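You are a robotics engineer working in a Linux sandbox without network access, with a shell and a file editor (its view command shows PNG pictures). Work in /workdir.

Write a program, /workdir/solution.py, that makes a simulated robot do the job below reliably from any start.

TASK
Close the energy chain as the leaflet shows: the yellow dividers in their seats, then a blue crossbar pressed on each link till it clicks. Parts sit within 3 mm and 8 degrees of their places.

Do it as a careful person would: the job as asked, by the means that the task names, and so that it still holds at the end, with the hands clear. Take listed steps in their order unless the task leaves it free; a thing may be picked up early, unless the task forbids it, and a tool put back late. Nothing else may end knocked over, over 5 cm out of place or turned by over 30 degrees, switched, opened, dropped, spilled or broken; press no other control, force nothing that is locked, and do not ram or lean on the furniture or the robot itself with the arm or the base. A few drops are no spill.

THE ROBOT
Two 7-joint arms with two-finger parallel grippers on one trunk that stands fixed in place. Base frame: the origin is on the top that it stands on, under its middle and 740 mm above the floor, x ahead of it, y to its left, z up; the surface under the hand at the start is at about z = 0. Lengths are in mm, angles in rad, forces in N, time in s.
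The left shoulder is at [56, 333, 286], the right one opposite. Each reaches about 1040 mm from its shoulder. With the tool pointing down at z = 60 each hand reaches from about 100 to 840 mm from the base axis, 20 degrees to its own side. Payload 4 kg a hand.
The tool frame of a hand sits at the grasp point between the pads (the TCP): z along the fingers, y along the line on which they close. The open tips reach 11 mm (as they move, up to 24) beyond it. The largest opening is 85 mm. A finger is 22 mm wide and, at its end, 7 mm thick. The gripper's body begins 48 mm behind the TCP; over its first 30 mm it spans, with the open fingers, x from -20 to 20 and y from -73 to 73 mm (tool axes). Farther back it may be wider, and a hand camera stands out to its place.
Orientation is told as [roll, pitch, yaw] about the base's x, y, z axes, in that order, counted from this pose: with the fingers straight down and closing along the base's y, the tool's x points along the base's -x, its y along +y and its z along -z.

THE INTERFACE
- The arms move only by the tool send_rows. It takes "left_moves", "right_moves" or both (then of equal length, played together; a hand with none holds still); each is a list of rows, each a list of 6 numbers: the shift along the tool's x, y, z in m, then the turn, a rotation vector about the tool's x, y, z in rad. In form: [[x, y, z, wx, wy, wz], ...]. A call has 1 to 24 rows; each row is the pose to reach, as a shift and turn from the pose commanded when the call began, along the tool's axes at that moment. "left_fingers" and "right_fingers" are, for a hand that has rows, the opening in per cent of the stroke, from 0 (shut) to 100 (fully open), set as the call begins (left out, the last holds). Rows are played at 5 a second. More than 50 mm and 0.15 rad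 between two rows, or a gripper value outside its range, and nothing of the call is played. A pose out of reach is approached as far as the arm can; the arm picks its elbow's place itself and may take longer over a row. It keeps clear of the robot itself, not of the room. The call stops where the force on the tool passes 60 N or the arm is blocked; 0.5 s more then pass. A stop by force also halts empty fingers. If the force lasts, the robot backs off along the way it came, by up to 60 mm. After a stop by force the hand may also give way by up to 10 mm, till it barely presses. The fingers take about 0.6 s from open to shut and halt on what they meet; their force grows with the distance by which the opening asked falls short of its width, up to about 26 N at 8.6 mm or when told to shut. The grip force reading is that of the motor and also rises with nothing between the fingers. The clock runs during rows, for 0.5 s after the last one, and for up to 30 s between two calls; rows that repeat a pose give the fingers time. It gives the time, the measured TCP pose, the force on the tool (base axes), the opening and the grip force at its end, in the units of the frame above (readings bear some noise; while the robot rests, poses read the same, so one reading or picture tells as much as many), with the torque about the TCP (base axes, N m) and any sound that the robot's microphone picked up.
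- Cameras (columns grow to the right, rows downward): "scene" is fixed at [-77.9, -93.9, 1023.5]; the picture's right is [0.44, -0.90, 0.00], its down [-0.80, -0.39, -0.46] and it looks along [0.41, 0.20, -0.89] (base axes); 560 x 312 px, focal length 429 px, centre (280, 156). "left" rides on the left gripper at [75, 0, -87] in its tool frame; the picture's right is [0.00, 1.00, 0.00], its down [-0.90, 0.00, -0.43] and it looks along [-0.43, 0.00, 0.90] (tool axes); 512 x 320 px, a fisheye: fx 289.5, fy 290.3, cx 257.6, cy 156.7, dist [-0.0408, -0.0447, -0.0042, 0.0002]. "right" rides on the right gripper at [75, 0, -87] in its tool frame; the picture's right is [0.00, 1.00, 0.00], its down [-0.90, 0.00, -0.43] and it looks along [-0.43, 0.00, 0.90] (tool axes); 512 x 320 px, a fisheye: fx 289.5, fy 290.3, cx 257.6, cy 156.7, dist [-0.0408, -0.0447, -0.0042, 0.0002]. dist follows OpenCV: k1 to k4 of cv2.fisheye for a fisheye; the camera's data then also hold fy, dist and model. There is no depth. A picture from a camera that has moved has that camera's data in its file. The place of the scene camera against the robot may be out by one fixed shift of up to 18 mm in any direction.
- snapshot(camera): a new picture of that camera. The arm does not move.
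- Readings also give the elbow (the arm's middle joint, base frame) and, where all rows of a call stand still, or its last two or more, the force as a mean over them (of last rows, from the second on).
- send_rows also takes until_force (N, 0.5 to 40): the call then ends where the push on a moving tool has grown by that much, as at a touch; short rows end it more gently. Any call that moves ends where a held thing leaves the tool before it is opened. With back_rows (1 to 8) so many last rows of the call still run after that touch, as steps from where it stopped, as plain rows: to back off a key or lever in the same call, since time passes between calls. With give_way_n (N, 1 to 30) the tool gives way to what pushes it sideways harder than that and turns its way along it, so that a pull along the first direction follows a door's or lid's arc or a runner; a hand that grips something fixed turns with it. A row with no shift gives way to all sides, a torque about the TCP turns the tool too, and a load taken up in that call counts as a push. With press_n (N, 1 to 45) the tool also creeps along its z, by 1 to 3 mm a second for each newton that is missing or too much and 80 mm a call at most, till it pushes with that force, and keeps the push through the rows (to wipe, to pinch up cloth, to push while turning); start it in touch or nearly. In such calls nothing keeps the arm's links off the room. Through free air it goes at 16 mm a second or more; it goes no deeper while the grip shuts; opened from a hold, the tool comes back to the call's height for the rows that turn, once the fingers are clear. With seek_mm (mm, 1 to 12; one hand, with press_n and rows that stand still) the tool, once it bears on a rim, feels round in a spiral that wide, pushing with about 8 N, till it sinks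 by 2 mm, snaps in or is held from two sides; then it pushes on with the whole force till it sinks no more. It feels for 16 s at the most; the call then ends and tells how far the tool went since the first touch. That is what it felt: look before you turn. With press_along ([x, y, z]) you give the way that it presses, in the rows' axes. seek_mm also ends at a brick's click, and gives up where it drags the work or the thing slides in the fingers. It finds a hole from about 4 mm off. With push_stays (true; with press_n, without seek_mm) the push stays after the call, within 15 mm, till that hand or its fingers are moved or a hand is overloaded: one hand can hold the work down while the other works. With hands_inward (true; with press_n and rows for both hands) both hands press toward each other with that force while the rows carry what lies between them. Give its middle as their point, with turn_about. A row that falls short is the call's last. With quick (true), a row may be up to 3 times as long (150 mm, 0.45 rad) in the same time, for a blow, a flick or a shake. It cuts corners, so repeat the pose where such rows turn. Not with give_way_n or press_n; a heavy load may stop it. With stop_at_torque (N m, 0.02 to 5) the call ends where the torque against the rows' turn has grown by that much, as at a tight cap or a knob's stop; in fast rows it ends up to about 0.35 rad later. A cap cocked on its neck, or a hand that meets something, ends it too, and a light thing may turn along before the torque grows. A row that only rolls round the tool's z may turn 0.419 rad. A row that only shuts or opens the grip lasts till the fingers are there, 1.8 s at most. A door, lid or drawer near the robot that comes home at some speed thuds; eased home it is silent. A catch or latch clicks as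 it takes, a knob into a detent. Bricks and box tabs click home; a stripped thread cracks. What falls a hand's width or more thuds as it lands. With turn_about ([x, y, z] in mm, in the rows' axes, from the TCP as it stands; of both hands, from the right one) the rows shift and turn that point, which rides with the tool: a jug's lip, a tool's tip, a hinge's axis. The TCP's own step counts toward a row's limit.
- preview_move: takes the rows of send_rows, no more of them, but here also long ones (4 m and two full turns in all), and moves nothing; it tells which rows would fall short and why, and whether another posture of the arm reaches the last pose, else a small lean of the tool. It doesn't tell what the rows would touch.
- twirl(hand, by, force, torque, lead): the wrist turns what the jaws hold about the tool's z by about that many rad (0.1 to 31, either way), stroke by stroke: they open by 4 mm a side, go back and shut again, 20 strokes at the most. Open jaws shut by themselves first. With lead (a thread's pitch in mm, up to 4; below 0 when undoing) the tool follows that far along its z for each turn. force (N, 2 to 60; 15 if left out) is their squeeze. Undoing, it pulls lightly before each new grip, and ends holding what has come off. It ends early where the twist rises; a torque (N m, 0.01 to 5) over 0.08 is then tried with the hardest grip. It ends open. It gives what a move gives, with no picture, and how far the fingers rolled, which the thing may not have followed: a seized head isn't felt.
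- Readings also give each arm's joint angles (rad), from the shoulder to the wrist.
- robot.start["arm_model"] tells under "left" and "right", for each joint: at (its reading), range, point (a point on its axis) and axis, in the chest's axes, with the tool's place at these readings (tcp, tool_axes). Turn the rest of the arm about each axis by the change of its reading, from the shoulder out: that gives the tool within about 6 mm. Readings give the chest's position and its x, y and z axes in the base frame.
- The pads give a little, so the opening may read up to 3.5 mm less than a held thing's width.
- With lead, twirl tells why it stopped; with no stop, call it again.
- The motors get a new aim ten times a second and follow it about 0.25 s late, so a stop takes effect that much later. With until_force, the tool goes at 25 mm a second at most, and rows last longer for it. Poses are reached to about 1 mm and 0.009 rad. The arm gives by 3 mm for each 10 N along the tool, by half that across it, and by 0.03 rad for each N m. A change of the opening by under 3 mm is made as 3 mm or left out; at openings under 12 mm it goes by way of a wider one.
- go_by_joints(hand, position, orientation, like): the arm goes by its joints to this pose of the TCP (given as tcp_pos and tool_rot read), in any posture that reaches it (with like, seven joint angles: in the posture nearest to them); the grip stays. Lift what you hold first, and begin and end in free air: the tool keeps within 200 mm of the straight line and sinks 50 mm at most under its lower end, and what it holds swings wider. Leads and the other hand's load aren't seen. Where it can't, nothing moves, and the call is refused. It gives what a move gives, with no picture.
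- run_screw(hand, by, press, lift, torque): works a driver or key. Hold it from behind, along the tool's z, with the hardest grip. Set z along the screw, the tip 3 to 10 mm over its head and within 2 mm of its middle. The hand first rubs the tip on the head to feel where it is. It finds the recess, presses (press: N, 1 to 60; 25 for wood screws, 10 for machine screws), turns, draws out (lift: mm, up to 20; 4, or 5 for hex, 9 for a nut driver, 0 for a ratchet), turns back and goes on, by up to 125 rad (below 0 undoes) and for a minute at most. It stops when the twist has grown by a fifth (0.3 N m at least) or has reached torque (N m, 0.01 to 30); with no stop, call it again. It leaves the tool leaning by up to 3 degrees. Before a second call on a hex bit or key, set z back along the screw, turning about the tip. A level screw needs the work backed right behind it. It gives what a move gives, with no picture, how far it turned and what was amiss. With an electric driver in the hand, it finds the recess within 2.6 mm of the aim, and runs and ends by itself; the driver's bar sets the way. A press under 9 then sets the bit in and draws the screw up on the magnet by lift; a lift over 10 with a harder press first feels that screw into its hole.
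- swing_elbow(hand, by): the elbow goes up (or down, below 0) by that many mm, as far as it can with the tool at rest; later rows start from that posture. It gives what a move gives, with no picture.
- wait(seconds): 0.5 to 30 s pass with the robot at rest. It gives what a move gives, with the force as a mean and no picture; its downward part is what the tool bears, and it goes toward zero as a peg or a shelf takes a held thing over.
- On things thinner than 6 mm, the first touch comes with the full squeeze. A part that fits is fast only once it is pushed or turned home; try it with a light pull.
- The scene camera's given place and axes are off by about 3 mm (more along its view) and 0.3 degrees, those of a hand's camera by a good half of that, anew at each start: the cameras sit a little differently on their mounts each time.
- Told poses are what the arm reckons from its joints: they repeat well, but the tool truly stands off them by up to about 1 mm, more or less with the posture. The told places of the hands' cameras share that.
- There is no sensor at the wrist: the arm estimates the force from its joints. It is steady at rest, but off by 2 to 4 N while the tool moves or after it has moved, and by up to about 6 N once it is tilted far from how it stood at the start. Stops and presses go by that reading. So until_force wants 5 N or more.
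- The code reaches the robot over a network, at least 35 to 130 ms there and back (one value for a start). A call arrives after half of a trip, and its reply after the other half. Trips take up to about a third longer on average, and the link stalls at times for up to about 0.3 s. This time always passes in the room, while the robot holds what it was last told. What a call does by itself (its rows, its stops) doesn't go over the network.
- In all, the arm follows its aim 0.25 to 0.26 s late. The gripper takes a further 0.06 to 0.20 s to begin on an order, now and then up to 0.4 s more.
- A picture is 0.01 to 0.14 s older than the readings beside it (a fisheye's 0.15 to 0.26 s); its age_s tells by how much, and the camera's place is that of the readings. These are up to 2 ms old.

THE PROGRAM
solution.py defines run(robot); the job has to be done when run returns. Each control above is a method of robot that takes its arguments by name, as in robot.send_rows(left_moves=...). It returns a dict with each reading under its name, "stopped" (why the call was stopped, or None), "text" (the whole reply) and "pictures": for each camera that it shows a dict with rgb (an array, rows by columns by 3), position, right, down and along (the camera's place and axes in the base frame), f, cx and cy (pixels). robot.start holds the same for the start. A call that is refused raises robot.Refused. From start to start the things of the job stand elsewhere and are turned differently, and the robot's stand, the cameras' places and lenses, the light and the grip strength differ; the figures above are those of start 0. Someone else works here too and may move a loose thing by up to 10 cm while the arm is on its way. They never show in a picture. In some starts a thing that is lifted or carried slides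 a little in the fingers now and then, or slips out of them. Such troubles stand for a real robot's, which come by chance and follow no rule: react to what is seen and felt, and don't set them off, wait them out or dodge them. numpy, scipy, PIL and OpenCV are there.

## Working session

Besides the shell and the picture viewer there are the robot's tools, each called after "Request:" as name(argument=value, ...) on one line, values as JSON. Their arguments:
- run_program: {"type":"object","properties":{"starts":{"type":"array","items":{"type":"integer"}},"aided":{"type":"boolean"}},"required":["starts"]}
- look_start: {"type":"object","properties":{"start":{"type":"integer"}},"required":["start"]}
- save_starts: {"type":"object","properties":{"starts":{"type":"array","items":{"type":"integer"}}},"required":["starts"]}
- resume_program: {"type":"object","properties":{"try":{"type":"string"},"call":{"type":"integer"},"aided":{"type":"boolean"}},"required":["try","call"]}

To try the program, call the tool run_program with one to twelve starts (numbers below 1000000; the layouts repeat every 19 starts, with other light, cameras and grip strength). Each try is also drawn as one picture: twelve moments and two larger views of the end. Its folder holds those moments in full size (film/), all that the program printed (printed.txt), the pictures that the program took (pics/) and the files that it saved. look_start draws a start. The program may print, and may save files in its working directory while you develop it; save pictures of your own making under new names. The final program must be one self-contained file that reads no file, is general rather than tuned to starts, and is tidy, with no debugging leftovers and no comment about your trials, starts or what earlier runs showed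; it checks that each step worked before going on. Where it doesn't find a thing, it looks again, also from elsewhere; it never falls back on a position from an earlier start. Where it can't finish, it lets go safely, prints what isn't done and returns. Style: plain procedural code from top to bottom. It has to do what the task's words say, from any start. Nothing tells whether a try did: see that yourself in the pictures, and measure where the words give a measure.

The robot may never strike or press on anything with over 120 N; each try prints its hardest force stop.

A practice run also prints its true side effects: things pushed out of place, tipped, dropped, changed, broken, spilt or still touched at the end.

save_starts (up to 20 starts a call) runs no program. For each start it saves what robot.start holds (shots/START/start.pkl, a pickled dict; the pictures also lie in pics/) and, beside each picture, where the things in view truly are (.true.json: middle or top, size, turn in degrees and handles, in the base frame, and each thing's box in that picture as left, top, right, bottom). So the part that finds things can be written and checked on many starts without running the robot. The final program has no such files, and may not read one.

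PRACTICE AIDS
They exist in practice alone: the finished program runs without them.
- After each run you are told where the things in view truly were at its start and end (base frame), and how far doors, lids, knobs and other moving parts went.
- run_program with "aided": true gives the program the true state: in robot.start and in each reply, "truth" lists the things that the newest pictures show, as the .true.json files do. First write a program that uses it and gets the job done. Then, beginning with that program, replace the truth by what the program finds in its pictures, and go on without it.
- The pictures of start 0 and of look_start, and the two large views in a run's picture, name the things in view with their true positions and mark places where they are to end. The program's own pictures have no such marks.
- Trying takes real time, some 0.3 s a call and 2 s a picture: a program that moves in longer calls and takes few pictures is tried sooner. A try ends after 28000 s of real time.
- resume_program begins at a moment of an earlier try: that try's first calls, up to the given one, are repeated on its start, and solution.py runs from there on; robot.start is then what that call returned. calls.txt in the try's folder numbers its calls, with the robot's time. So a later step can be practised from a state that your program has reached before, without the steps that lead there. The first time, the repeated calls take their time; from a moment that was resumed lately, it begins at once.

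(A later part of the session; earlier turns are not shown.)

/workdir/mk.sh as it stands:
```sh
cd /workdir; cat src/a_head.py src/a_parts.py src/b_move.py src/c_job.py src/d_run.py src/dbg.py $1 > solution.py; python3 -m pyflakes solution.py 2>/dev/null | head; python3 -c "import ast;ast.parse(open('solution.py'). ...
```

```bash
cd /workdir && sh mk.sh && wc -l src/*.py solution.py && cat src/a_head.py
```

```text
   425 src/a_head.py
   194 src/a_parts.py
   220 src/b_move.py
   507 src/c_job.py
    27 src/d_run.py
    42 src/dbg.py
    28 src/t_drop.py
  1415 solution.py
  2858 total
"""Close the energy chain: six dividers into their seats, then a crossbar on each of the six links.

Lengths are in mm, angles in rad. A pose is (x, y, z, roll, pitch, yaw), a frame its 4 x 4 matrix.
Hand frame: origin at the TCP, x away from the camera, y along the closing line, z up to the wrist.
Chain frame: origin on the table under its middle, x toward the orange cable, y toward link 1.
Part frame: origin under the standing part, x along its long side, z up.
"""
import itertools
from types import SimpleNamespace

import cv2
import numpy as np
from numpy.linalg import inv, norm
from scipy.ndimage import gaussian_filter, label, map_coordinates
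from scipy.optimize import linear_sum_assignment
from scipy.spatial.transform import Rotation

# The robot
HANDS = ('right', 'left')
SIDE = {'right': -1, 'left': 1}
SHOULDER = {hand: np.array([60.0, 330.0 * SIDE[hand], 286.0]) for hand in HANDS}
UPPER_ARM, FOREARM = 420.8, 314.4
WRIST = 309.5               # from the TCP up to the wrist's joint
TIP = 24.5                  # from the TCP down to the tips of nearly shut fingers
WIDE = 85.0
CAMERA = np.array([-75.0, 0.0, 87.0])
TOOL_AXES = np.diag([-1.0, 1.0, -1.0, 1.0])
PARKED = {'right': (380, -400, 330, 0, 0, -1.0), 'left': (165, 715, 330, 0, 0, 2.3)}

# Solids are lists of boxes, each from its lowest to its highest corner
BRACKET = [[(-100, -26, 60), (72, 26, 100)]]
BODY = np.array(BRACKET + [[(-40, -40, 0), (40, 40, 60)], [(16, 286, 0), (104, 374, 350)],
                           [(16, -374, 0), (104, -286, 350)]])
CARD = np.array([[(0, -212, -5), (300, 212, 305)]])         # a leaflet and what it hides
CARD_LEAN = 0.54

# The chain
LINKS = (2.5 - np.arange(6)) * 55.0
SEAT_X, PLATE_Z, FLOOR_Z, RIM_Z, BAR_Z, WALL_Z = 12.8, 5.8, 12.1, 20.4, 35.5, 49.4
CABLES = ((28.7, 18.2, 4.6), (0.0, 21.1, 3.7), (-28.7, 18.2, 4.6))      # x, z, radius
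SEATS = {                   # in the leaflet's order
    'divider': [(x, y, FLOOR_Z, 0, 0, np.pi / 2) for y in LINKS[::2] for x in (SEAT_X, -SEAT_X)],
    'crossbar': [(0, y, BAR_Z, 0, 0, 0) for y in LINKS],
}
NUTS = np.array([[(x - 7, y - 6, z - 7), (x + 7, y + 6, z + 7)] for x, z, _ in CABLES for y in (-172, 172)])
CHAIN = np.array([[(-61, -200, 0), (61, 200, PLATE_Z)], [(-36, -165, 0), (36, 165, FLOOR_Z)],
                  [(35.9, -188, 0), (45.9, 188, WALL_Z)], [(-45.9, -188, 0), (-35.9, 188, WALL_Z)],
                  [(-40, 177, 0), (40, 190, 32)], [(-40, -190, 0), (40, -177, 32)], *NUTS]
                 + [[(x - r, -177, z - r), (x + r, 177, z + r)] for x, z, r in CABLES]
                 + [[(-21, y - 11, 0), (21, y + 11, RIM_Z)] for y in LINKS[::2]])
FIRST_DOUBT = np.diag(np.r_[5, 5, 0.4, 0.02, np.repeat([1.2, 0.003], 3)] ** 2)      # see believe

# The parts
SHAPE = {
    'divider': np.array([[(-9, -6, 0), (9, 6, 8)], [(-9, -2, 0), (9, 2, 29)]], float),
    'crossbar': np.array([[(-42, -10, 8.5), (42, 10, 14.5)], [(-42, -10, 0), (-36.3, 10, 14.5)],
                          [(36.3, -10, 0), (42, 10, 14.5)]]),
}
SEATED = {                  # what shows of them in their seats
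    'divider': np.array([[(-9, -6, 6), (9, 6, 8)], [(-9, -2, 6), (9, 2, 29)]], float),
    'crossbar': np.array([[(-42, -10, 12), (42, 10, 14.5)], [(-36, -10, 8.5), (36, 10, 14.5)]]),
}
MIDDLE = {'divider': np.array([0, 0, 11.0]), 'crossbar': np.array([0, 0, 10.0])}
HUE = {'divider': (35, 62), 'crossbar': (205, 238)}
SATURATION = {'divider': 0.5, 'crossbar': 0.2}
SIZE = {'divider': 20.0, 'crossbar': 44.0}                  # the root of the area that a part shows
GRIP_Z = {'divider': 17.0, 'crossbar': 7.0}                 # the fingertips above the part's underside
THICKNESS = {'divider': 4.0, 'crossbar': 20.0}              # between the fingers
PRESS = {'divider': 12.0, 'crossbar': 30.0}                 # N, to push a part home
LEANS = (0, 0.15, -0.15, 0.3, -0.3, 0.45, -0.45, 0.6, -0.6)
RESTS = {                   # how a part can be set down: height, roll, pitch, and how far it then is from standing
    'divider': ((0, 0, 0, 0), (2, 0, 0.22, 0.05), (5, 0.2, 0, 0.1), (9, 0.2, 0, 0.2), (7, 1.76, 0, 1),
                (9, 0, np.pi / 2, 1)),
    'crossbar': ((0, 0, 0, 0), (8.4, 0, 0.2, 0.1), (42, 0, np.pi / 2, 1), (10, np.pi / 2, 0, 2), (14.5, np.pi, 0, 2)),
}
HOVER = 45.0                # over a part or its place, on the way there and back
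GAP = 20.0                  # over its place, for the last look at a held part
LET_GO = {True: 9.0, False: 26.0}       # how far the fingers open from a part: in its seat, and on the table

job = SimpleNamespace()     # the robot, its last readings and all that is known of the table


# ---------------------------------------------------------------- geometry

def frame(pose):
    """The frame of a pose, or the frames of an array of poses."""
    pose = np.asarray(pose, float)
    out = np.zeros(pose.shape[:-1] + (4, 4))
    turns = Rotation.from_euler('xyz', pose[..., 3:].reshape(-1, 3)).as_matrix()
    out[..., :3, :3] = turns.reshape(pose.shape[:-1] + (3, 3))
    out[..., :3, 3] = pose[..., :3]
    out[..., 3, 3] = 1
    return out


def pose_of(matrix, near_yaw=0.0):
    """The pose of a frame, or the poses of frames, with the yaw that lies nearest to near_yaw."""
    roll = np.arctan2(matrix[..., 2, 1], matrix[..., 2, 2])
    pitch = -np.arcsin(np.clip(matrix[..., 2, 0], -1, 1))
    yaw = near_yaw + wrap(np.arctan2(matrix[..., 1, 0], matrix[..., 0, 0]) - near_yaw)
    return np.concatenate([matrix[..., :3, 3], np.stack([roll, pitch, yaw], -1)], -1)


def wrap(angle):
    return (angle + np.pi) % (2 * np.pi) - np.pi


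def shift(x=0.0, y=0.0, z=0.0):
    return frame([x, y, z, 0, 0, 0])


def turn(roll=0.0, pitch=0.0, yaw=0.0):
    return frame(np.stack(np.broadcast_arrays(0, 0, 0, roll, pitch, yaw), -1))


def both_ways(place):
    """A part fits its place just as well when it is turned by half a turn."""
    return place @ turn(yaw=(0, np.pi))


def apply(matrix, points):
    return np.asarray(points, float) @ np.swapaxes(matrix[..., :3, :3], -1, -2) + (
        matrix[..., None, :3, 3] if matrix.ndim > 2 else matrix[:3, 3])


def angle_between(a, b):
    return norm(Rotation.from_matrix(a[:3, :3].T @ b[:3, :3]).as_rotvec())


def grown(boxes, margin):
    return np.asarray(boxes) + [[-margin], [margin]]


def points_in(boxes, step=6.0):
    """Points spread evenly through the boxes, just inside their faces."""
    return np.vstack([list(itertools.product(*[np.linspace(a, b, int((b - a) / step) + 2) for a, b in box.T]))
                      for box in grown(boxes, -0.7)])


def box_distance(points, boxes):
    """Signed distance of each point from the nearest of the boxes."""
    boxes = np.asarray(boxes, float)
    over = np.maximum(boxes[:, 0] - points[..., None, :], points[..., None, :] - boxes[:, 1])
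    return (norm(np.maximum(over, 0), axis=-1) + np.minimum(over.max(-1), 0)).min(-1)


def hidden(points, eye, boxes):
    """Whether one of the boxes lies between each point and the eye."""
    boxes = np.asarray(boxes, float)
    way = (eye - points)[:, None] + 1e-9
    a, b = (boxes[:, 0] - points[:, None]) / way, (boxes[:, 1] - points[:, None]) / way
    enter, leave = np.minimum(a, b).max(2), np.maximum(a, b).min(2)
    return ((leave > enter) & (leave > 0.004) & (enter < 1)).any(1)


def screened(points, eye, solids):
    """The same for a list of solids, each with its frame."""
    return np.any([np.zeros(len(points), bool)] + [hidden(apply(inv(place), points), apply(inv(place), eye), boxes)
                                                   for place, boxes in solids], 0)


def rod_distance(points, start, end, radius):
    along = np.subtract(end, start)
    share = np.clip((points - start) @ along / (along @ along), 0, 1)
    return norm(points - start - share[..., None] * along, axis=-1) - radius


# ---------------------------------------------------------------- pictures

def take_picture(hand):
    """A new picture of a hand's camera, with its colours balanced on the grey things in it."""
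    shot = job.robot.snapshot(camera=hand)['pictures'][hand]
    return prepare(shot, hand, frame(hand_pose(hand)), job.now[hand + '_gripper_width'])


def prepare(shot, hand, hand_frame, opening):
    rgb = shot['rgb'].astype(np.float32) + 4
    sample = rgb[::4, ::4].reshape(-1, 3)
    sample = sample[(sample.min(1) > 50) & (sample.max(1) < 250)]
    casts, cast = np.log(sample[:, [0, 2]] / sample[:, [1]]), np.zeros(2)
    for width in (0.25, 0.15, 0.1):
        grey = np.abs(casts - cast).max(1) < width
        cast = np.median(casts[grey], 0) if grey.any() else cast
    rgb /= np.exp([cast[0], 0, cast[1]]).astype(np.float32)
    smooth = cv2.GaussianBlur(rgb, (0, 0), 0.6)
    told = np.eye(4)
    told[:3] = np.column_stack([shot['right'], shot['down'], shot['along'], shot['position']])
    pic = SimpleNamespace(
        hand=hand, hand_frame=hand_frame, opening=opening, told=told, eye=told @ frame(job.beliefs[hand][4:]),
        focal=np.array([shot['f'], shot['fy']]), centre=np.array([shot['cx'], shot['cy']]),
        lens=np.r_[np.asarray(shot['dist'])[::-1], 1], grey=smooth.mean(2),
        yellowness=smooth[..., :2].mean(2) - smooth[..., 2], hsv=cv2.cvtColor(smooth, cv2.COLOR_RGB2HSV))
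    pic.masks = {kind: cv2.morphologyEx(colour_mask(pic, HUE[kind], SATURATION[kind]), cv2.MORPH_CLOSE, np.ones((3, 3)))
                 for kind in SHAPE}
    return pic


def chain_frame(hand=None):
    """Where the chain lies as an arm reckons it; by default the arm that is at work."""
    x, y, z, yaw = job.beliefs[hand or job.hand][:4]
    return frame([x, y, z, 0, 0, yaw])


def eye_of(pic):
    """The frame of a picture's camera: the told one, and how far its mount is known to stand off that."""
    return pic.told @ frame(job.beliefs[pic.hand][4:])


def project(pic, points, eye=None):
    """The pixels of points through the fisheye lens."""
    seen = apply(inv(pic.eye if eye is None else eye), points)
    radius = norm(seen[..., :2], axis=-1) + 1e-9
    angle = np.minimum(np.arctan2(radius, seen[..., 2]), 1.3)
    return pic.centre + pic.focal * seen[..., :2] * (angle * np.polyval(pic.lens, angle ** 2) / radius)[..., None]


def rays(pic, pixels):
    """The directions, in the base frame, in which these pixels look."""
    flat = (np.asarray(pixels, float) - pic.centre) / pic.focal
    radius = norm(flat, axis=-1, keepdims=True) + 1e-9
    angle = radius
    for _ in range(8):
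        angle = radius / np.polyval(pic.lens, np.minimum(angle, 1.3) ** 2)
    return np.concatenate([flat * np.sin(angle) / radius, np.cos(angle)], -1) @ pic.eye[:3, :3].T


def behind_hand(pic, points, margin=1.5):
    """Whether the camera's own fingers may hide these points."""
    half = pic.opening / 2
    tip = TIP - 13.5 * (pic.opening / WIDE) ** 3
    finger = grown([[(-11, half, -tip), (11, half + 7, 40)], [(-11, half + 7, 6 - tip), (11, half + 14, 40)],
                    [(-18, half + 1, 36 - tip), (20, 75, 70)]], margin)
    return screened(points, pic.eye[:3, 3], [(pic.hand_frame, np.r_[finger, finger * (1, -1, 1)])])


def in_picture(pic, pixels, margin=4):
    rows, columns = pic.grey.shape
    inside = ((pixels >= margin) & (pixels < np.array([columns, rows]) - 1 - margin)).all(-1)
    return inside & (norm((pixels - pic.centre) / pic.focal, axis=-1) < 0.88)


def colour_mask(pic, hues, saturation):
    hue, sat, value = np.moveaxis(pic.hsv, 2, 0)
    return ((hue > hues[0]) & (hue < hues[1]) & (sat > saturation) & (sat * value > 18)).astype(np.uint8)


def sample(image, pixels):
    return map_coordinates(image, [pixels[..., 1], pixels[..., 0]], order=1, mode='nearest')


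def snap_to_edges(image, pixels, normals, reach):
    """Moves pixels along their normals to where the image rises most steeply; gives that rise too."""
    steps = np.arange(-reach - 1, reach + 1.01, 0.25)
    lines = pixels[:, None] + steps[:, None] * normals[:, None]
    along = (normals[:, ::-1] * [1, -1])[:, None]
    profile = sum(sample(image, lines + k * along) for k in (-1, 0, 1)) / 3
    rise = (profile[:, 8:] - profile[:, :-8] + profile[:, 6:-2] - profile[:, 2:-6]) / 3
    best = rise.argmax(1)
    inner = np.clip(best, 1, rise.shape[1] - 2)
    before, peak, after = (rise[np.arange(len(best)), inner + k] for k in (-1, 0, 1))
    offset = steps[inner + 4] + 0.25 * np.clip((after - before) / (4 * peak - 2 * before - 2 * after + 1e-6), -1, 1)
    return pixels + offset[:, None] * normals, np.where(best == inner, peak, 0)


def top_view(pic, image, grid):
    """An image of the picture as it falls on a grid of points; NaN where they aren't seen."""
    pixels = project(pic, grid)
    seen = in_picture(pic, pixels) & ~behind_hand(pic, grid.reshape(-1, 3)).reshape(grid.shape[:2])
    return np.where(seen, sample(image.astype(np.float32), pixels), np.nan)


def table_grid(height):
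    x, y = np.meshgrid(np.arange(0, 720, 3.0), np.arange(-600, 950, 3.0), indexing='ij')
    return np.dstack([x, y, np.full_like(x, height)])


# ---------------------------------------------------------------- seeing the chain and the leaflets

def chain_edges(eye):
    """Points on the chain's edges that an eye can see, with their directions and their brighter sides."""
    edges = []

    def add(start, end, bright):
        for share in (0.125, 0.375, 0.625, 0.875):
            edges.append((np.add(start, np.subtract(end, start) * share), np.subtract(end, start), bright))

    for link, y in enumerate(LINKS):
        for side, end in itertools.product((-1, 1), repeat=2):
            facing = (eye[1] - y) * end - 14
            if facing > 0 or facing > -20 or link % 2:
                z = PLATE_Z if facing > 0 else FLOOR_Z
                add((7 * side, y + 13.9 * end, z), (20 * side, y + 13.9 * end, z), (0, end, 0))
            add((37 * side, y + 11.9 * end, WALL_Z), (42 * side, y + 11.9 * end, WALL_Z), (0, end, 0))
            if abs(y + 23 * end) < 155:
                add((37 * side, y + 23.1 * end, WALL_Z), (44 * side, y + 23.1 * end, WALL_Z), (0, -end, 0))
            if eye[0] * side < 45:
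                add((45.9 * side, y + 13 * end, WALL_Z), (45.9 * side, y + 22 * end, WALL_Z), (side, 0, 0))
            bright = -side if eye[0] * side > 36 else side
            add((35.9 * side, y + 13 * end, WALL_Z), (35.9 * side, y + 22 * end, WALL_Z), (bright, 0, 0))
            if link % 2 == 0:
                x = SEAT_X * side
                add((x - 4, y + 10.4 * end, RIM_Z), (x + 4, y + 10.4 * end, RIM_Z), (0, end, 0))
                add((x + 6.6 * end, y - 6, RIM_Z), (x + 6.6 * end, y + 6, RIM_Z), (end, 0, 0))
        for (x, z, radius), side in itertools.product(CABLES if link % 2 else (), (-1, 1)):
            out = np.array([eye[2] - z, 0, x - eye[0]]) * side / np.hypot(eye[2] - z, x - eye[0])
            add(radius * out + (x, y - 9, z), radius * out + (x, y + 9, z), -out)
    points, directions, brights = (np.array(column, float) for column in zip(*edges))
    solids = [[(35.8, -165, 0), (45.2, 165, WALL_Z - 0.4)], [(-45.2, -165, 0), (-35.8, 165, WALL_Z - 0.4)],
              [(-45, 170, 0), (45, 182, 42)], [(-45, -182, 0), (45, -170, 42)]]
    solids += [[(x - 0.7 * r, -170, z - 0.6 * r), (x + 0.7 * r, 170, z + 0.6 * r)] for x, z, r in CABLES]
    seen = ~hidden(points, eye, solids)
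    return points[seen], directions[seen], brights[seen]


def fit_chain(pic):
    """Fits the chain's edges to a picture, and so refines the chain's place and the camera's mount.

    Gives the chain's frame as it stands against the hand in this picture, or None if it doesn't fit.
    """
    def chain_seen(values):
        slack = pic.hand_frame @ frame(values[10:]) @ inv(pic.hand_frame)
        return slack @ frame([*values[:3], 0, 0, values[3]])

    def pixels_of(values, points):
        return project(pic, apply(chain_seen(values), points), pic.told @ frame(values[4:10]))

    prior = np.r_[job.beliefs[pic.hand], np.zeros(6)]
    prior_weight = np.diag(np.r_[np.zeros(10), np.repeat([0.4, 0.0015], 3) ** -2])
    prior_weight[:10, :10] = inv(job.doubt[pic.hand])
    nudges = np.diag(np.r_[1, 1, 1, 0.01, np.tile(np.repeat([1, 0.01], 3), 2)] * 0.01)
    coloured = cv2.dilate(sum(pic.masks.values()), np.ones((7, 7)))
    points, directions, brights = chain_edges(apply(inv(chain_seen(prior)), pic.eye[:3, 3]))
    pixels = pixels_of(prior, points)
    usable = (in_picture(pic, pixels, 8) & (sample(coloured, pixels) == 0)
              & ~behind_hand(pic, apply(chain_seen(prior), points), 3))
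    if usable.sum() < 20:
        return None
    points, directions, brights = points[usable], directions[usable], brights[usable]
    values = prior.copy()
    for reach in (5, 4, 3, 2, 1.5, 1.5):
        pixels = pixels_of(values, points)
        normals = (pixels_of(values, points + 0.01 * directions) - pixels)[:, ::-1] * [1, -1]
        normals *= np.sign((normals * (pixels_of(values, points + 0.1 * brights) - pixels)).sum(1))[:, None]
        normals /= norm(normals, axis=1, keepdims=True) + 1e-12
        found, rise = snap_to_edges(pic.grey, pixels, normals, reach)
        errors = ((pixels - found) * normals).sum(1)
        slopes = np.column_stack([((pixels_of(values + nudge, points) - pixels) * normals).sum(1) / nudge.sum()
                                  for nudge in nudges])
        step = np.zeros(16)
        for _ in range(6):
            left = errors + slopes @ step
            weights = (rise > 2.5) * np.minimum(rise / 15, 1) ** 2 / (1 + (left / (0.25 * reach)) ** 2)
            weight = slopes.T @ (slopes * weights[:, None]) + prior_weight
            step = -np.linalg.solve(weight, slopes.T @ (weights * errors) + prior_weight @ (values - prior))
        values += step
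    pic.agreement = np.mean((rise > 2.5) & (np.abs(left) < 0.7))
    if pic.agreement < 0.55:
        return None
    job.beliefs[pic.hand], job.doubt[pic.hand] = values[:10], inv(weight)[:10, :10]
    pic.eye = eye_of(pic)
    return chain_seen(values)


def believe(chain):
    """Starts both arms' beliefs anew: the chain's x, y, z and yaw, then the pose of the camera on its mount."""
    job.beliefs = {hand: np.r_[chain, np.zeros(6)] for hand in HANDS}
    job.doubt = {hand: FIRST_DOUBT for hand in HANDS}


def find_chain(pics):
    """Finds the orange cable in top views of the pictures, then fits the chain round it."""
    grid = table_grid(CABLES[0][1])
    orange = np.max([np.nan_to_num(top_view(pic, colour_mask(pic, (12, 31), 0.55), grid)) for pic in pics], 0)
    joined = cv2.dilate((orange > 0.5).astype(np.uint8), np.ones((3, 3)))
    count, labels = cv2.connectedComponents(joined)
    for patch in range(1, count):
        spots = grid[(labels == patch) & (orange > 0.5)][:, :2]
        if len(spots) < 120:
            continue
        middle = spots.mean(0)
        along, across = np.linalg.svd(spots - middle, full_matrices=False)[2]
        reach = (spots - middle) @ along
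        if abs(np.ptp(reach) - 340) > 35 or np.std((spots - middle) @ across) > 7:
            continue
        middle += along * (reach.min() + reach.max()) / 2
        along *= np.sign(along[1])
        for way, offset in itertools.product((along, -along), (0, -7, 7, -14, 14)):
            yaw = np.arctan2(-way[0], way[1])
            centre = apply(frame([*middle, 0, 0, 0, yaw]), (-CABLES[0][0], offset, 0))
            believe(np.r_[centre, yaw])
            nearest = min(pics, key=lambda pic: norm(project(pic, centre) - pic.centre))
            if fit_chain(nearest) is not None:
                believe(job.beliefs[nearest.hand][:4])
                for pic in pics:
                    fit_chain(pic)
                return True
    return False


def find_leaflets(pics):
    """The frames of the leaflets' lower edges: straight steps from the table to white card."""
    grid = table_grid(0)
    rises, seen = np.zeros(grid.shape[:2]), np.zeros(grid.shape[:2])
    for pic in pics:
        light = np.log(top_view(pic, pic.hsv[..., 2] * (1 - pic.hsv[..., 1]) + 30, grid))
        ahead = np.minimum(np.roll(light, -2, 0), np.roll(light, -3, 0))
        behind = np.maximum(np.roll(light, 2, 0), np.roll(light, 4, 0))
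        rise = np.clip((ahead - behind) / 0.15, -0.2, 1)
        rises += np.nan_to_num(rise)
        seen += np.isfinite(rise)
    edge = np.where(seen > 0, rises / np.maximum(seen, 1) - 0.35, 0).astype(np.float32)
    edge[apply(inv(chain_frame()), grid)[..., 0] < 100] = 0
    leaflets = []
    for _ in range(3):
        tries = []
        for yaw in np.arange(-0.3, 0.301, 0.01):
            line = np.zeros((45, 141), np.float32)
            line[np.round(22 - np.sin(yaw) * np.arange(-70, 71)).astype(int), np.arange(141)] = 1 / 141
            score = cv2.filter2D(edge, -1, line, borderType=cv2.BORDER_CONSTANT)
            tries.append((score.max(), *grid.reshape(-1, 3)[score.argmax()], 0, 0, yaw))
        score, *pose = max(tries)
        if score > 0.12:
            leaflets.append(frame(pose))
            edge[np.abs(apply(inv(frame(pose)), grid)[..., 1]) < 240] = 0
    return leaflets
```

```bash
cd /workdir && cat src/a_parts.py
```

```text
# ---------------------------------------------------------------- seeing the parts

def seat_frame(kind, number):
    return chain_frame() @ frame(SEATS[kind][number])


def middle_of(part):
    return apply(part.frame, MIDDLE[part.kind])


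def tall_things():
    """The robot's body and the leaflets, which may stand between a camera and a part."""
    return [(np.eye(4), grown(BODY, 5))] + [(leaflet @ turn(pitch=CARD_LEAN), CARD) for leaflet in job.leaflets]


def lookalikes(kind):
    """The solids of a part's colour that belong to the chain."""
    solids = [(seat_frame(*seat), grown(SEATED[kind], 1.5)) for seat in job.seated if seat[0] == kind]
    return solids + [(chain_frame(), grown(NUTS, 1.5))] * (kind == 'divider')


def unseen(pic, points, margin=0.0):
    return (~in_picture(pic, project(pic, points), 2) | behind_hand(pic, points)
            | screened(points, pic.eye[:3, 3], tall_things() + [(chain_frame(pic.hand), grown(CHAIN, margin))]))


def unexplained(pic, kind, solids):
    """The mask of a part's colour without what these solids account for."""
    mask = pic.masks[kind].copy()
    eye = pic.eye[:3, 3]
    mask[rows, columns] = ~screened(eye + 900 * rays(pic, np.c_[columns, rows]), eye, solids)
    return mask


def find_blobs(pic, kind, mask):
    """The patches of a mask: their pixels, and the rays through their middles and their outlines."""
    colour = pic.yellowness if kind == 'divider' else -pic.yellowness
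    blobs = []
    for contour in cv2.findContours(mask, cv2.RETR_EXTERNAL, cv2.CHAIN_APPROX_NONE)[0]:
        if cv2.contourArea(contour) < 15:
            continue
        pixels = contour[:, 0].astype(float)
        inward = (np.roll(pixels, -2, 0) - np.roll(pixels, 2, 0))[:, ::-1] * [1, -1]
        inward /= norm(inward, axis=1, keepdims=True) + 1e-9
        snapped, rise = snap_to_edges(colour, pixels - 0.5 * inward, inward, 1.75)
        blobs.append(SimpleNamespace(mask=cv2.drawContours(np.zeros_like(mask), [contour], 0, 1, -1),
                                     middle=rays(pic, pixels.mean(0)), outline=rays(pic, snapped[rise > 3])))
    return blobs


def spots_of(pic, kind, solids):
    """The patches of a part's colour that could be things on the table: each with its place and size."""
    eye, spots = pic.eye[:3, 3], []
    for blob in find_blobs(pic, kind, unexplained(pic, kind, solids)):
        distance = (MIDDLE[kind][2] - eye[2]) / min(blob.middle[2], -0.01)
        spot = eye + blob.middle * distance
        x, y, _ = apply(inv(chain_frame()), spot)
        if spot[0] > -60 and x < 370 and abs(y) < 470 and not screened(spot[None], eye, tall_things())[0]:
            spots.append((blob, spot, np.sqrt(blob.mask.sum()) * distance / pic.focal[0] / SIZE[kind]))
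    return spots


def view_of(pic, blobs, point, solids):
    """The rays through the outlines of blobs at a point, but for those that something else may have drawn."""
    eye = pic.eye[:3, 3]
    outline = np.vstack([np.zeros((0, 3))] + [blob.outline for blob in blobs])
    drawn = unseen(pic, eye + norm(point - eye) * outline, 1.0)
    drawn |= screened(eye + 900 * outline, eye, [(place, grown(boxes, 1.0)) for place, boxes in solids])
    return pic, outline[~drawn][::1 + np.sum(~drawn) // 120]


def outline_gap(boxes, frames, pic, directions):
    """How many pixels each ray passes outside a part's outline, for each of the part's frames."""
    half = (boxes[:, 1] - boxes[:, 0]) / 2
    back = inv(frames)
    eye = apply(back, pic.eye[None, :3, 3]) - boxes.mean(1)
    signs = np.array([np.roll((0, a, b), axis) for axis in range(3) for a in (-1, 1) for b in (-1, 1)])
    on_outline = (signs * eye[:, :, None] > half[:, None]).sum(-1) == 1
    normals = np.cross(signs * half[:, None] - eye[:, :, None], signs == 0)
    normals *= np.sign((normals * eye[:, :, None]).sum(-1, keepdims=True)) / norm(normals, axis=-1, keepdims=True)
    gaps = normals @ (back[:, None, :3, :3] @ directions.T)
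    return np.where(on_outline[..., None], gaps, -1).max(2).min(1) * pic.focal[0]


def coverage(kind, boxes, place, pics):
    """How much of a part at a place the pictures could show, and how much of that has its colour."""
    points = apply(place, points_in(boxes))
    seen = np.concatenate([~unseen(pic, points) for pic in pics])
    coloured = np.concatenate([sample(cv2.dilate(pic.masks[kind], None), project(pic, points)) for pic in pics])
    return seen.mean(), coloured[seen].sum() / max(seen.sum(), 1)


def fit_part(kind, boxes, views, starts, pivot, spread):
    """Moves a part from each of its start frames till its outline meets the rays; gives the best fit or None.

    It moves along and about the axes of pivot, and spread tells how far it may stray in each of the six.
    """
    def gaps_of(frames):
        return np.hstack([outline_gap(boxes, frames.reshape(-1, 4, 4), pic, outline) for pic, outline in views])

    if sum(len(outline) for _, outline in views) < 10:
        return None
    free = np.flatnonzero(spread)
    stiffness = np.diag((0.5 / np.asarray(spread, float)[free]) ** 2)
    nudges = np.r_[np.zeros((1, 6)), np.diag(np.repeat([0.02, 0.001], 3))[free]]
    longest = np.repeat([10, 0.3], 3)[free]
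    starts = inv(pivot) @ starts
    poses = np.zeros((len(starts), 6))
    for scale in np.geomspace(6, 0.6, 10):
        gaps = gaps_of(pivot @ frame(poses[:, None] + nudges) @ starts[:, None]).reshape(len(poses), len(nudges), -1)
        slopes = (gaps[:, 1:] - gaps[:, :1]) / nudges[1:].sum(1)[:, None]
        weighted = slopes / (1 + (gaps[:, :1] / scale) ** 2)
        pull = weighted @ gaps[:, 0, :, None] + stiffness @ poses[:, free, None]
        step = np.linalg.solve(weighted @ np.swapaxes(slopes, 1, 2) + stiffness, pull)[..., 0]
        poses[:, free] -= np.clip(step, -longest, longest)
    frames = pivot @ frame(poses) @ starts
    gaps = gaps_of(frames)
    errors = np.minimum(np.abs(gaps), 4)
    fits = []
    for index in np.argsort(errors.mean(1))[:8]:
        near = gaps[index] < 6
        seen, cover = coverage(kind, boxes, frames[index], [pic for pic, _ in views])
        misfit = errors[index, near].mean() if near.sum() >= 10 else 4.0
        fits.append(SimpleNamespace(kind=kind, frame=frames[index], misfit=misfit, cover=cover, seen=seen, sure=False,
                                    doubt=errors[index].mean() + 2 * (1 - cover) + (1 - seen)))
    return min(fits, key=lambda fit: fit.doubt - (1 - fit.seen) / 2)


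def fit_near(pic, kind, boxes, starts, pivot, spread):
    """Fits a part to the outlines that lie where it is expected, which is the first of the starts."""
    solids = lookalikes(kind)
    blobs = find_blobs(pic, kind, unexplained(pic, kind, solids))
    _, outline = view_of(pic, blobs, apply(starts[0], MIDDLE[kind]), solids)
    near = np.abs(outline_gap(boxes, starts[:1], pic, outline)[0]) < 14
    return fit_part(kind, boxes, [(pic, outline[near])], starts, pivot, spread)


def standing_parts(pic, kind):
    """The parts of a kind that one picture shows standing on the table."""
    parts, solids = [], lookalikes(kind)
    for blob, spot, size in spots_of(pic, kind, solids):
        if 0.55 < size < 1.6 and box_distance(apply(inv(chain_frame()), spot), CHAIN[:1]) > 8:
            foot = shift(*spot[:2], chain_frame(pic.hand)[2, 3])
            part = fit_part(kind, SHAPE[kind], [view_of(pic, [blob], spot, solids)],
                            foot @ turn(yaw=np.arange(6) * np.pi / 6), foot, (50, 50, 0, 0, 0, 3))
            if part is not None and part.misfit < 0.9 and part.cover > 0.75:
                part.doubt += norm(spot - pic.eye[:3, 3]) / 200
                parts.append(part)
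    return parts


def likely_frames(kind, cells, spots):
    """Frames in which a part fits well into the space that the pictures leave for it."""
    poses = np.c_[job.dice.choice(spots[cells], 30000), job.dice.uniform(-np.pi, np.pi, (30000, 3))]
    poses[:, 4] = np.arcsin(poses[:, 4] / np.pi)
    for index, (_, roll, pitch, _) in enumerate(RESTS[kind]):
        poses[index::10, 3:5] = roll, pitch
    frames = frame(poses) @ shift(*-MIDDLE[kind])
    points = (apply(frames, points_in(SHAPE[kind], 12)) - spots[0, 0, 0]) / (spots[1, 1, 1] - spots[0, 0, 0])
    fill = map_coordinates(gaussian_filter(cells * 1.0, 0.8), np.moveaxis(points, -1, 0), order=0).mean(1)
    return frames[np.argsort(-fill)[:400:8]], frames[np.argsort(-fill)[:30]]


def lying_parts(pics, kind, point):
    """The parts of a kind round a point, however they lie, from pictures taken from several sides."""
    spots = np.moveaxis(np.mgrid[-70:71:2.5, -70:71:2.5, 1:90:2.5], 0, -1) + (point[0], point[1], 0)
    pixels = [project(pic, spots) for pic in pics]
    parts, solids, open_cells = [], lookalikes(kind), np.ones(spots.shape[:3], bool)
    for _ in range(3):
        masks = [unexplained(pic, kind, solids) for pic in pics]
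        cells = open_cells & (sum(sample(mask, where) for mask, where in zip(masks, pixels)) >= 2)
        for pic, where in zip(pics, pixels):
            cells[cells] = (sample(pic.masks[kind], where[cells]) > 0) | unseen(pic, spots[cells])
        lumps, _ = label(cells, np.ones((3, 3, 3)))
        sizes = np.bincount(lumps[cells], minlength=1)
        if sizes.max() < 25:
            break
        cells = lumps == sizes.argmax()
        middle = spots[cells].mean(0)
        views = [view_of(pic, [blob for blob in find_blobs(pic, kind, mask) if sample(blob.mask, where[cells]).any()],
                         middle, solids) for pic, mask, where in zip(pics, masks, pixels)]
        part = fit_part(kind, SHAPE[kind], views, np.vstack(likely_frames(kind, cells, spots)), shift(*middle),
                        (50, 50, 50, 3, 3, 3))
        log('lying', kind, sizes.max(), middle, part and (pose_of(part.frame), part.misfit, part.cover, part.seen))
        if part is not None and part.misfit < 0.9 and part.cover > 0.8:
            part.sure = True
            parts.append(part)
            solids.append((part.frame, grown(SHAPE[kind], 2)))
        else:
            open_cells &= ~cells
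    return parts
```

```bash
cd /workdir && cat src/b_move.py
```

```text
# ---------------------------------------------------------------- the room that a hand has

def azimuth(hand, point):
    """The direction of a point from an arm's base."""
    way = np.asarray(point)[..., :2] - SHOULDER[hand][:2]
    return np.arctan2(way[..., 1], way[..., 0])


def wrist_of(poses):
    return apply(frame(poses), [[0, 0, WRIST]])[..., 0, :]


def easy_yaw(hand, pose):
    """The yaw at which the wrist's last joint stands in the middle of its range."""
    return azimuth(hand, wrist_of(pose)) + SIDE[hand] * 2.75


def pose_for(hand, hand_frame):
    return pose_of(hand_frame, easy_yaw(hand, pose_of(hand_frame)))


def raised(pose, height):
    return np.asarray(pose, float) + (0, 0, height, 0, 0, 0)


def backed(pose, distance):
    """The pose from which the fingers come down on a part: as near to upright as the pads allow."""
    closing = frame(pose)[..., :3, 1]
    way = (0, 0, 1) - closing[..., 2:] * closing
    return pose + np.concatenate([distance * way / norm(way, axis=-1, keepdims=True), 0 * way], -1)


def hand_balls(opening):
    """Balls (x, y, z, radius) that cover the hand and the wrist, for one opening or for several."""
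    finger = [(x, y, -TIP, 0, 0.5) for x in (-11, 0, 11) for y in (0, 7)]       # last: its share of the opening
    finger += [(x, 3.5, 3.5 - TIP, 3.5, 0.5) for x in (-7.5, -2.5, 2.5, 7.5)]
    finger += [(x, y, z, 0, 0.5) for x in (-11, 11) for y, z in ((0, -12), (12, -15))]
    finger += [(x, 7, z, 7, 0.5) for x in (-4.5, 4.5) for z in (-12, -1)]
    finger += [(0, 16, 22, 19, 0.5), (0, 32, 45, 21, 0.25), (0, 52, 70, 21, 0), (-60, 30, 157, 27, 0)]
    middle = [(42, 0, 100, 24, 0), (-82, 0, 98, 23, 0), (0, 0, 270, 46, 0), (0, 0, WRIST, 50, 0)]
    middle += [(0, 0, z, 40, 0) for z in (84, 125, 170, 220)]
    balls = np.vstack([finger, np.multiply(finger, (1, -1, 1, 1, -1)), middle])
    return balls[:, :4] + np.multiply.outer(opening, balls[:, 4:] * (0, 1, 0, 0))


def room(hand, poses, balls):
    """How far the hand stays, at each pose, from the robot's body, the leaflets and the ends of its reach."""
    frames = frame(poses)
    points = apply(frames, balls[..., :3])
    other = HANDS[1 - HANDS.index(hand)]
    gaps = [rod_distance(points, (0, 0, -50), (0, 0, 20), 48), rod_distance(points, (-10, 0, 100), (-200, 0, 800), 24),
            rod_distance(points, SHOULDER[other], wrist_of(PARKED[other]) + (0, 0, 300), 50),
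            box_distance(points, BRACKET)]
    for shoulder in SHOULDER.values():
        gaps += [rod_distance(points, shoulder * (1, 1, 0), shoulder, 48), norm(points - shoulder, axis=-1) - 68]
    for leaflet in job.leaflets:
        behind = apply(inv(leaflet), points)
        card = box_distance(apply(turn(pitch=-CARD_LEAN), behind), CARD)
        gaps.append(np.maximum(card, np.maximum(behind[..., 0] - 200, behind[..., 2] - 268)))
    way = wrist_of(poses) - SHOULDER[hand]
    reach, heading = norm(way, axis=1), np.arctan2(way[:, 1], way[:, 0])
    dip = np.arccos(np.clip((reach ** 2 + FOREARM ** 2 - UPPER_ARM ** 2) / (2 * reach * FOREARM), -1, 1))
    forearm = turn(0, dip - np.arcsin(way[:, 2] / reach), heading)[:, :3, 0]
    bend = np.arccos(np.clip(-(forearm * frames[:, :3, 2]).sum(1), -1, 1))
    spin = np.abs(poses[:, 5] - easy_yaw(hand, poses))
    return np.min([(np.min(gaps, 0) - balls[..., 3]).min(1) - 8, reach - 248, 722 - reach,
                   100 * (2.0 - bend), 60 * (2.9 - spin)], 0)


def clutter(poses, balls):
    """How far the hand stays, at each pose, from the table and what is on it. Loose parts may be brushed."""
    points = apply(frame(poses), balls[..., :3])
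    radii = np.broadcast_to(balls[..., 3], points.shape[:2])
    gaps = points[..., 2] - radii
    low = gaps < 120
    solids = [(chain_frame(), CHAIN, 0)] + [(seat_frame(*seat), SHAPE[seat[0]], 0) for seat in job.seated]
    solids += [(part.frame, SHAPE[part.kind], 2) for part in job.parts]
    for place, boxes, give in solids:
        near = low.copy()
        local = apply(inv(place), points[low])
        close = box_distance(local, [[boxes[:, 0].min(0), boxes[:, 1].max(0)]]) < radii[low] + 30
        near[low] = close
        gaps[near] = np.minimum(gaps[near], box_distance(local[close], boxes) - radii[near] + give)
    return gaps.min(1)


# ---------------------------------------------------------------- moving the hands

def hand_pose(hand):
    """The measured pose; its yaw counts whole turns as the wrist's last joint does."""
    pose = np.r_[job.now[hand + '_tcp_pos'], job.now[hand + '_tool_rot']].astype(float)
    by_joint = easy_yaw(hand, pose) - SIDE[hand] * job.now[hand + '_joint angles'][6]
    pose[5] = by_joint + wrap(pose[5] - by_joint)
    return pose


def rows_for(hand, poses):
    steps = inv(frame(hand_pose(hand)) @ TOOL_AXES) @ frame(poses) @ TOOL_AXES
    turns = Rotation.from_matrix(steps[:, :3, :3]).as_rotvec()
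    for last, this in zip(turns, turns[1:]):
        if norm(this - last) > np.pi:
            this *= 1 - 2 * np.pi / norm(this)
    return np.c_[steps[:, :3, 3] / 1000, turns].tolist()


def send(hand, rows, opening=None, **options):
    """Plays rows and counts the clicks heard; tells whether they ran to their end."""
    if opening is not None:
        options[hand + '_fingers'] = float(np.clip(100 * opening / WIDE, 0, 100))
    try:
        job.now = job.robot.send_rows(**{hand + '_moves': rows}, **options)
    except job.robot.Refused:
        return False
    job.clicks += 'snap' in job.now['text']
    return not job.now['stopped']


def set_fingers(hand, opening):
    send(hand, [[0.0] * 6] * 3, opening)


def push(hand, force, **options):
    """Presses straight down with that force."""
    down = -(frame(hand_pose(hand)) @ TOOL_AXES)[2, :3]
    send(hand, [[0.0] * 6] * 6, press_n=force, press_along=down.tolist(), **options)


def follow(hand, poses, opening=None, **options):
    """Plays a path in calls of twenty rows; tells whether it ran to its end."""
    for first in range(0, len(poses), 20):
        rows = rows_for(hand, poses[first:first + 20])
        if not send(hand, rows + rows[-1:] * (first + 20 >= len(poses)), opening, **options):
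            return False
    return True


def line(start, end, step=30.0):
    count = int(max(norm(end[:3] - start[:3]) / step, np.abs(end[3:] - start[3:]).sum() / 0.12)) + 1
    return np.linspace(start, end, count + 1)[1:]


def move(hand, pose, step=30.0, opening=None, **options):
    """Goes straight to a pose nearby."""
    start = hand_pose(hand)
    return follow(hand, line(start, np.r_[pose[:5], start[5] + wrap(pose[5] - start[5])], step), opening, **options)


def arc(hand, start, end):
    """A path on which the wrist swings round the arm's base, so that it stays within its reach."""
    ends = wrist_of(np.array([start, end]))
    share = np.linspace(0, 1, 200)
    angle = np.interp(share, (0, 1), azimuth(hand, ends))
    radius = np.interp(share, (0, 1), norm(ends[:, :2] - SHOULDER[hand][:2], axis=1))
    poses = start + share[:, None] * (end - start)
    poses[:, :2] += SHOULDER[hand][:2] + radius[:, None] * np.c_[np.cos(angle), np.sin(angle)] - wrist_of(poses)[:, :2]
    steps = np.diff(poses, axis=0)
    length = np.cumsum(np.maximum(norm(steps[:, :3], axis=1) / 40, np.abs(steps[:, 3:]).sum(1) / 0.13))
    if length[-1] < 0.02:
        return poses[-1:]
    stops = np.linspace(0, length[-1], int(length[-1]) + 2)[1:]
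    return np.column_stack([np.interp(stops, np.r_[0, length], column) for column in poses.T])


def routes(hand, start, end, opening, lowest):
    """Paths that go up from start, across and down to end, the best first.

    Short and roomy ones are best, and with a load those that keep it beside the open chain.
    """
    balls = np.r_[hand_balls(opening), job.load]

    def least_room(poses):
        return min(room(hand, poses, balls).min(), clutter(poses, balls).min(), 15)

    enough = min(least_room(np.array([start, end])) - 4, 3)
    chain, paths = chain_frame(), []
    for height in (lowest, 170, 250, 330):
        up, over = (raised(pose, max(height - pose[2], 0)) for pose in (start, end))
        halfway = (up + over) / 2
        vias = [np.r_[x, halfway[1:]] for x in chain[0, 3] + np.array([0, 120])]
        vias += [np.r_[x, over[1:]] for x in chain[0, 3] + np.array([-110, 110])]
        ways = [[arc(hand, up, over)], [line(up, over, 40)]]
        for across in ways + [[arc(hand, up, via), arc(hand, via, over)] for via in vias]:
            path = np.vstack([line(start, up)[:None if up[2] > start[2] + 0.5 else 0], *across,
                              line(over, end)[:None if over[2] > end[2] + 0.5 else 0]])
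            least = least_room(path)
            over_chain = np.sum((np.abs(apply(inv(chain), path[:, :3])[:, :2]) < (70, 210)).all(1))
            if least >= enough:
                paths.append((len(path) - 3 * least + 2 * over_chain * bool(len(job.load)), path))
    return [path for _, path in sorted(paths, key=lambda entry: entry[0])]


def reachable(hand, path):
    picks = np.unique(np.linspace(0, len(path) - 1, 24).round().astype(int))
    try:
        return 'fall short' not in job.robot.preview_move(**{hand + '_moves': rows_for(hand, path[picks])})['text']
    except job.robot.Refused:
        return False


def travel(hand, pose, opening=None, lowest=110.0, then=()):
    """Takes a hand to a pose above the table, if the robot can go there and on along the paths in then."""
    widest = max(opening or 0, job.now[hand + '_gripper_width'])
    paths = routes(hand, hand_pose(hand), np.asarray(pose, float), widest, lowest)
    for path in paths[:2] + paths[2::5][:2]:
        if reachable(hand, np.vstack([path, *then])):
            return follow(hand, path, opening) and norm(hand_pose(hand)[:3] - pose[:3]) < 10
    return False


def park(hand):
    """Takes a hand out of the way, by its joints if it has no other way."""
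    if norm(hand_pose(hand)[:3] - PARKED[hand][:3]) > 20 and not travel(hand, PARKED[hand], lowest=170):
        move(hand, raised(hand_pose(hand), max(250 - hand_pose(hand)[2], 0)), until_force=20)
        try:
            job.now = job.robot.go_by_joints(hand=hand, position=PARKED[hand][:3], orientation=PARKED[hand][3:],
                                             like=job.robot.start[hand + '_joint angles'])
        except job.robot.Refused:
            print(f'The {hand} hand finds no way aside.')
```

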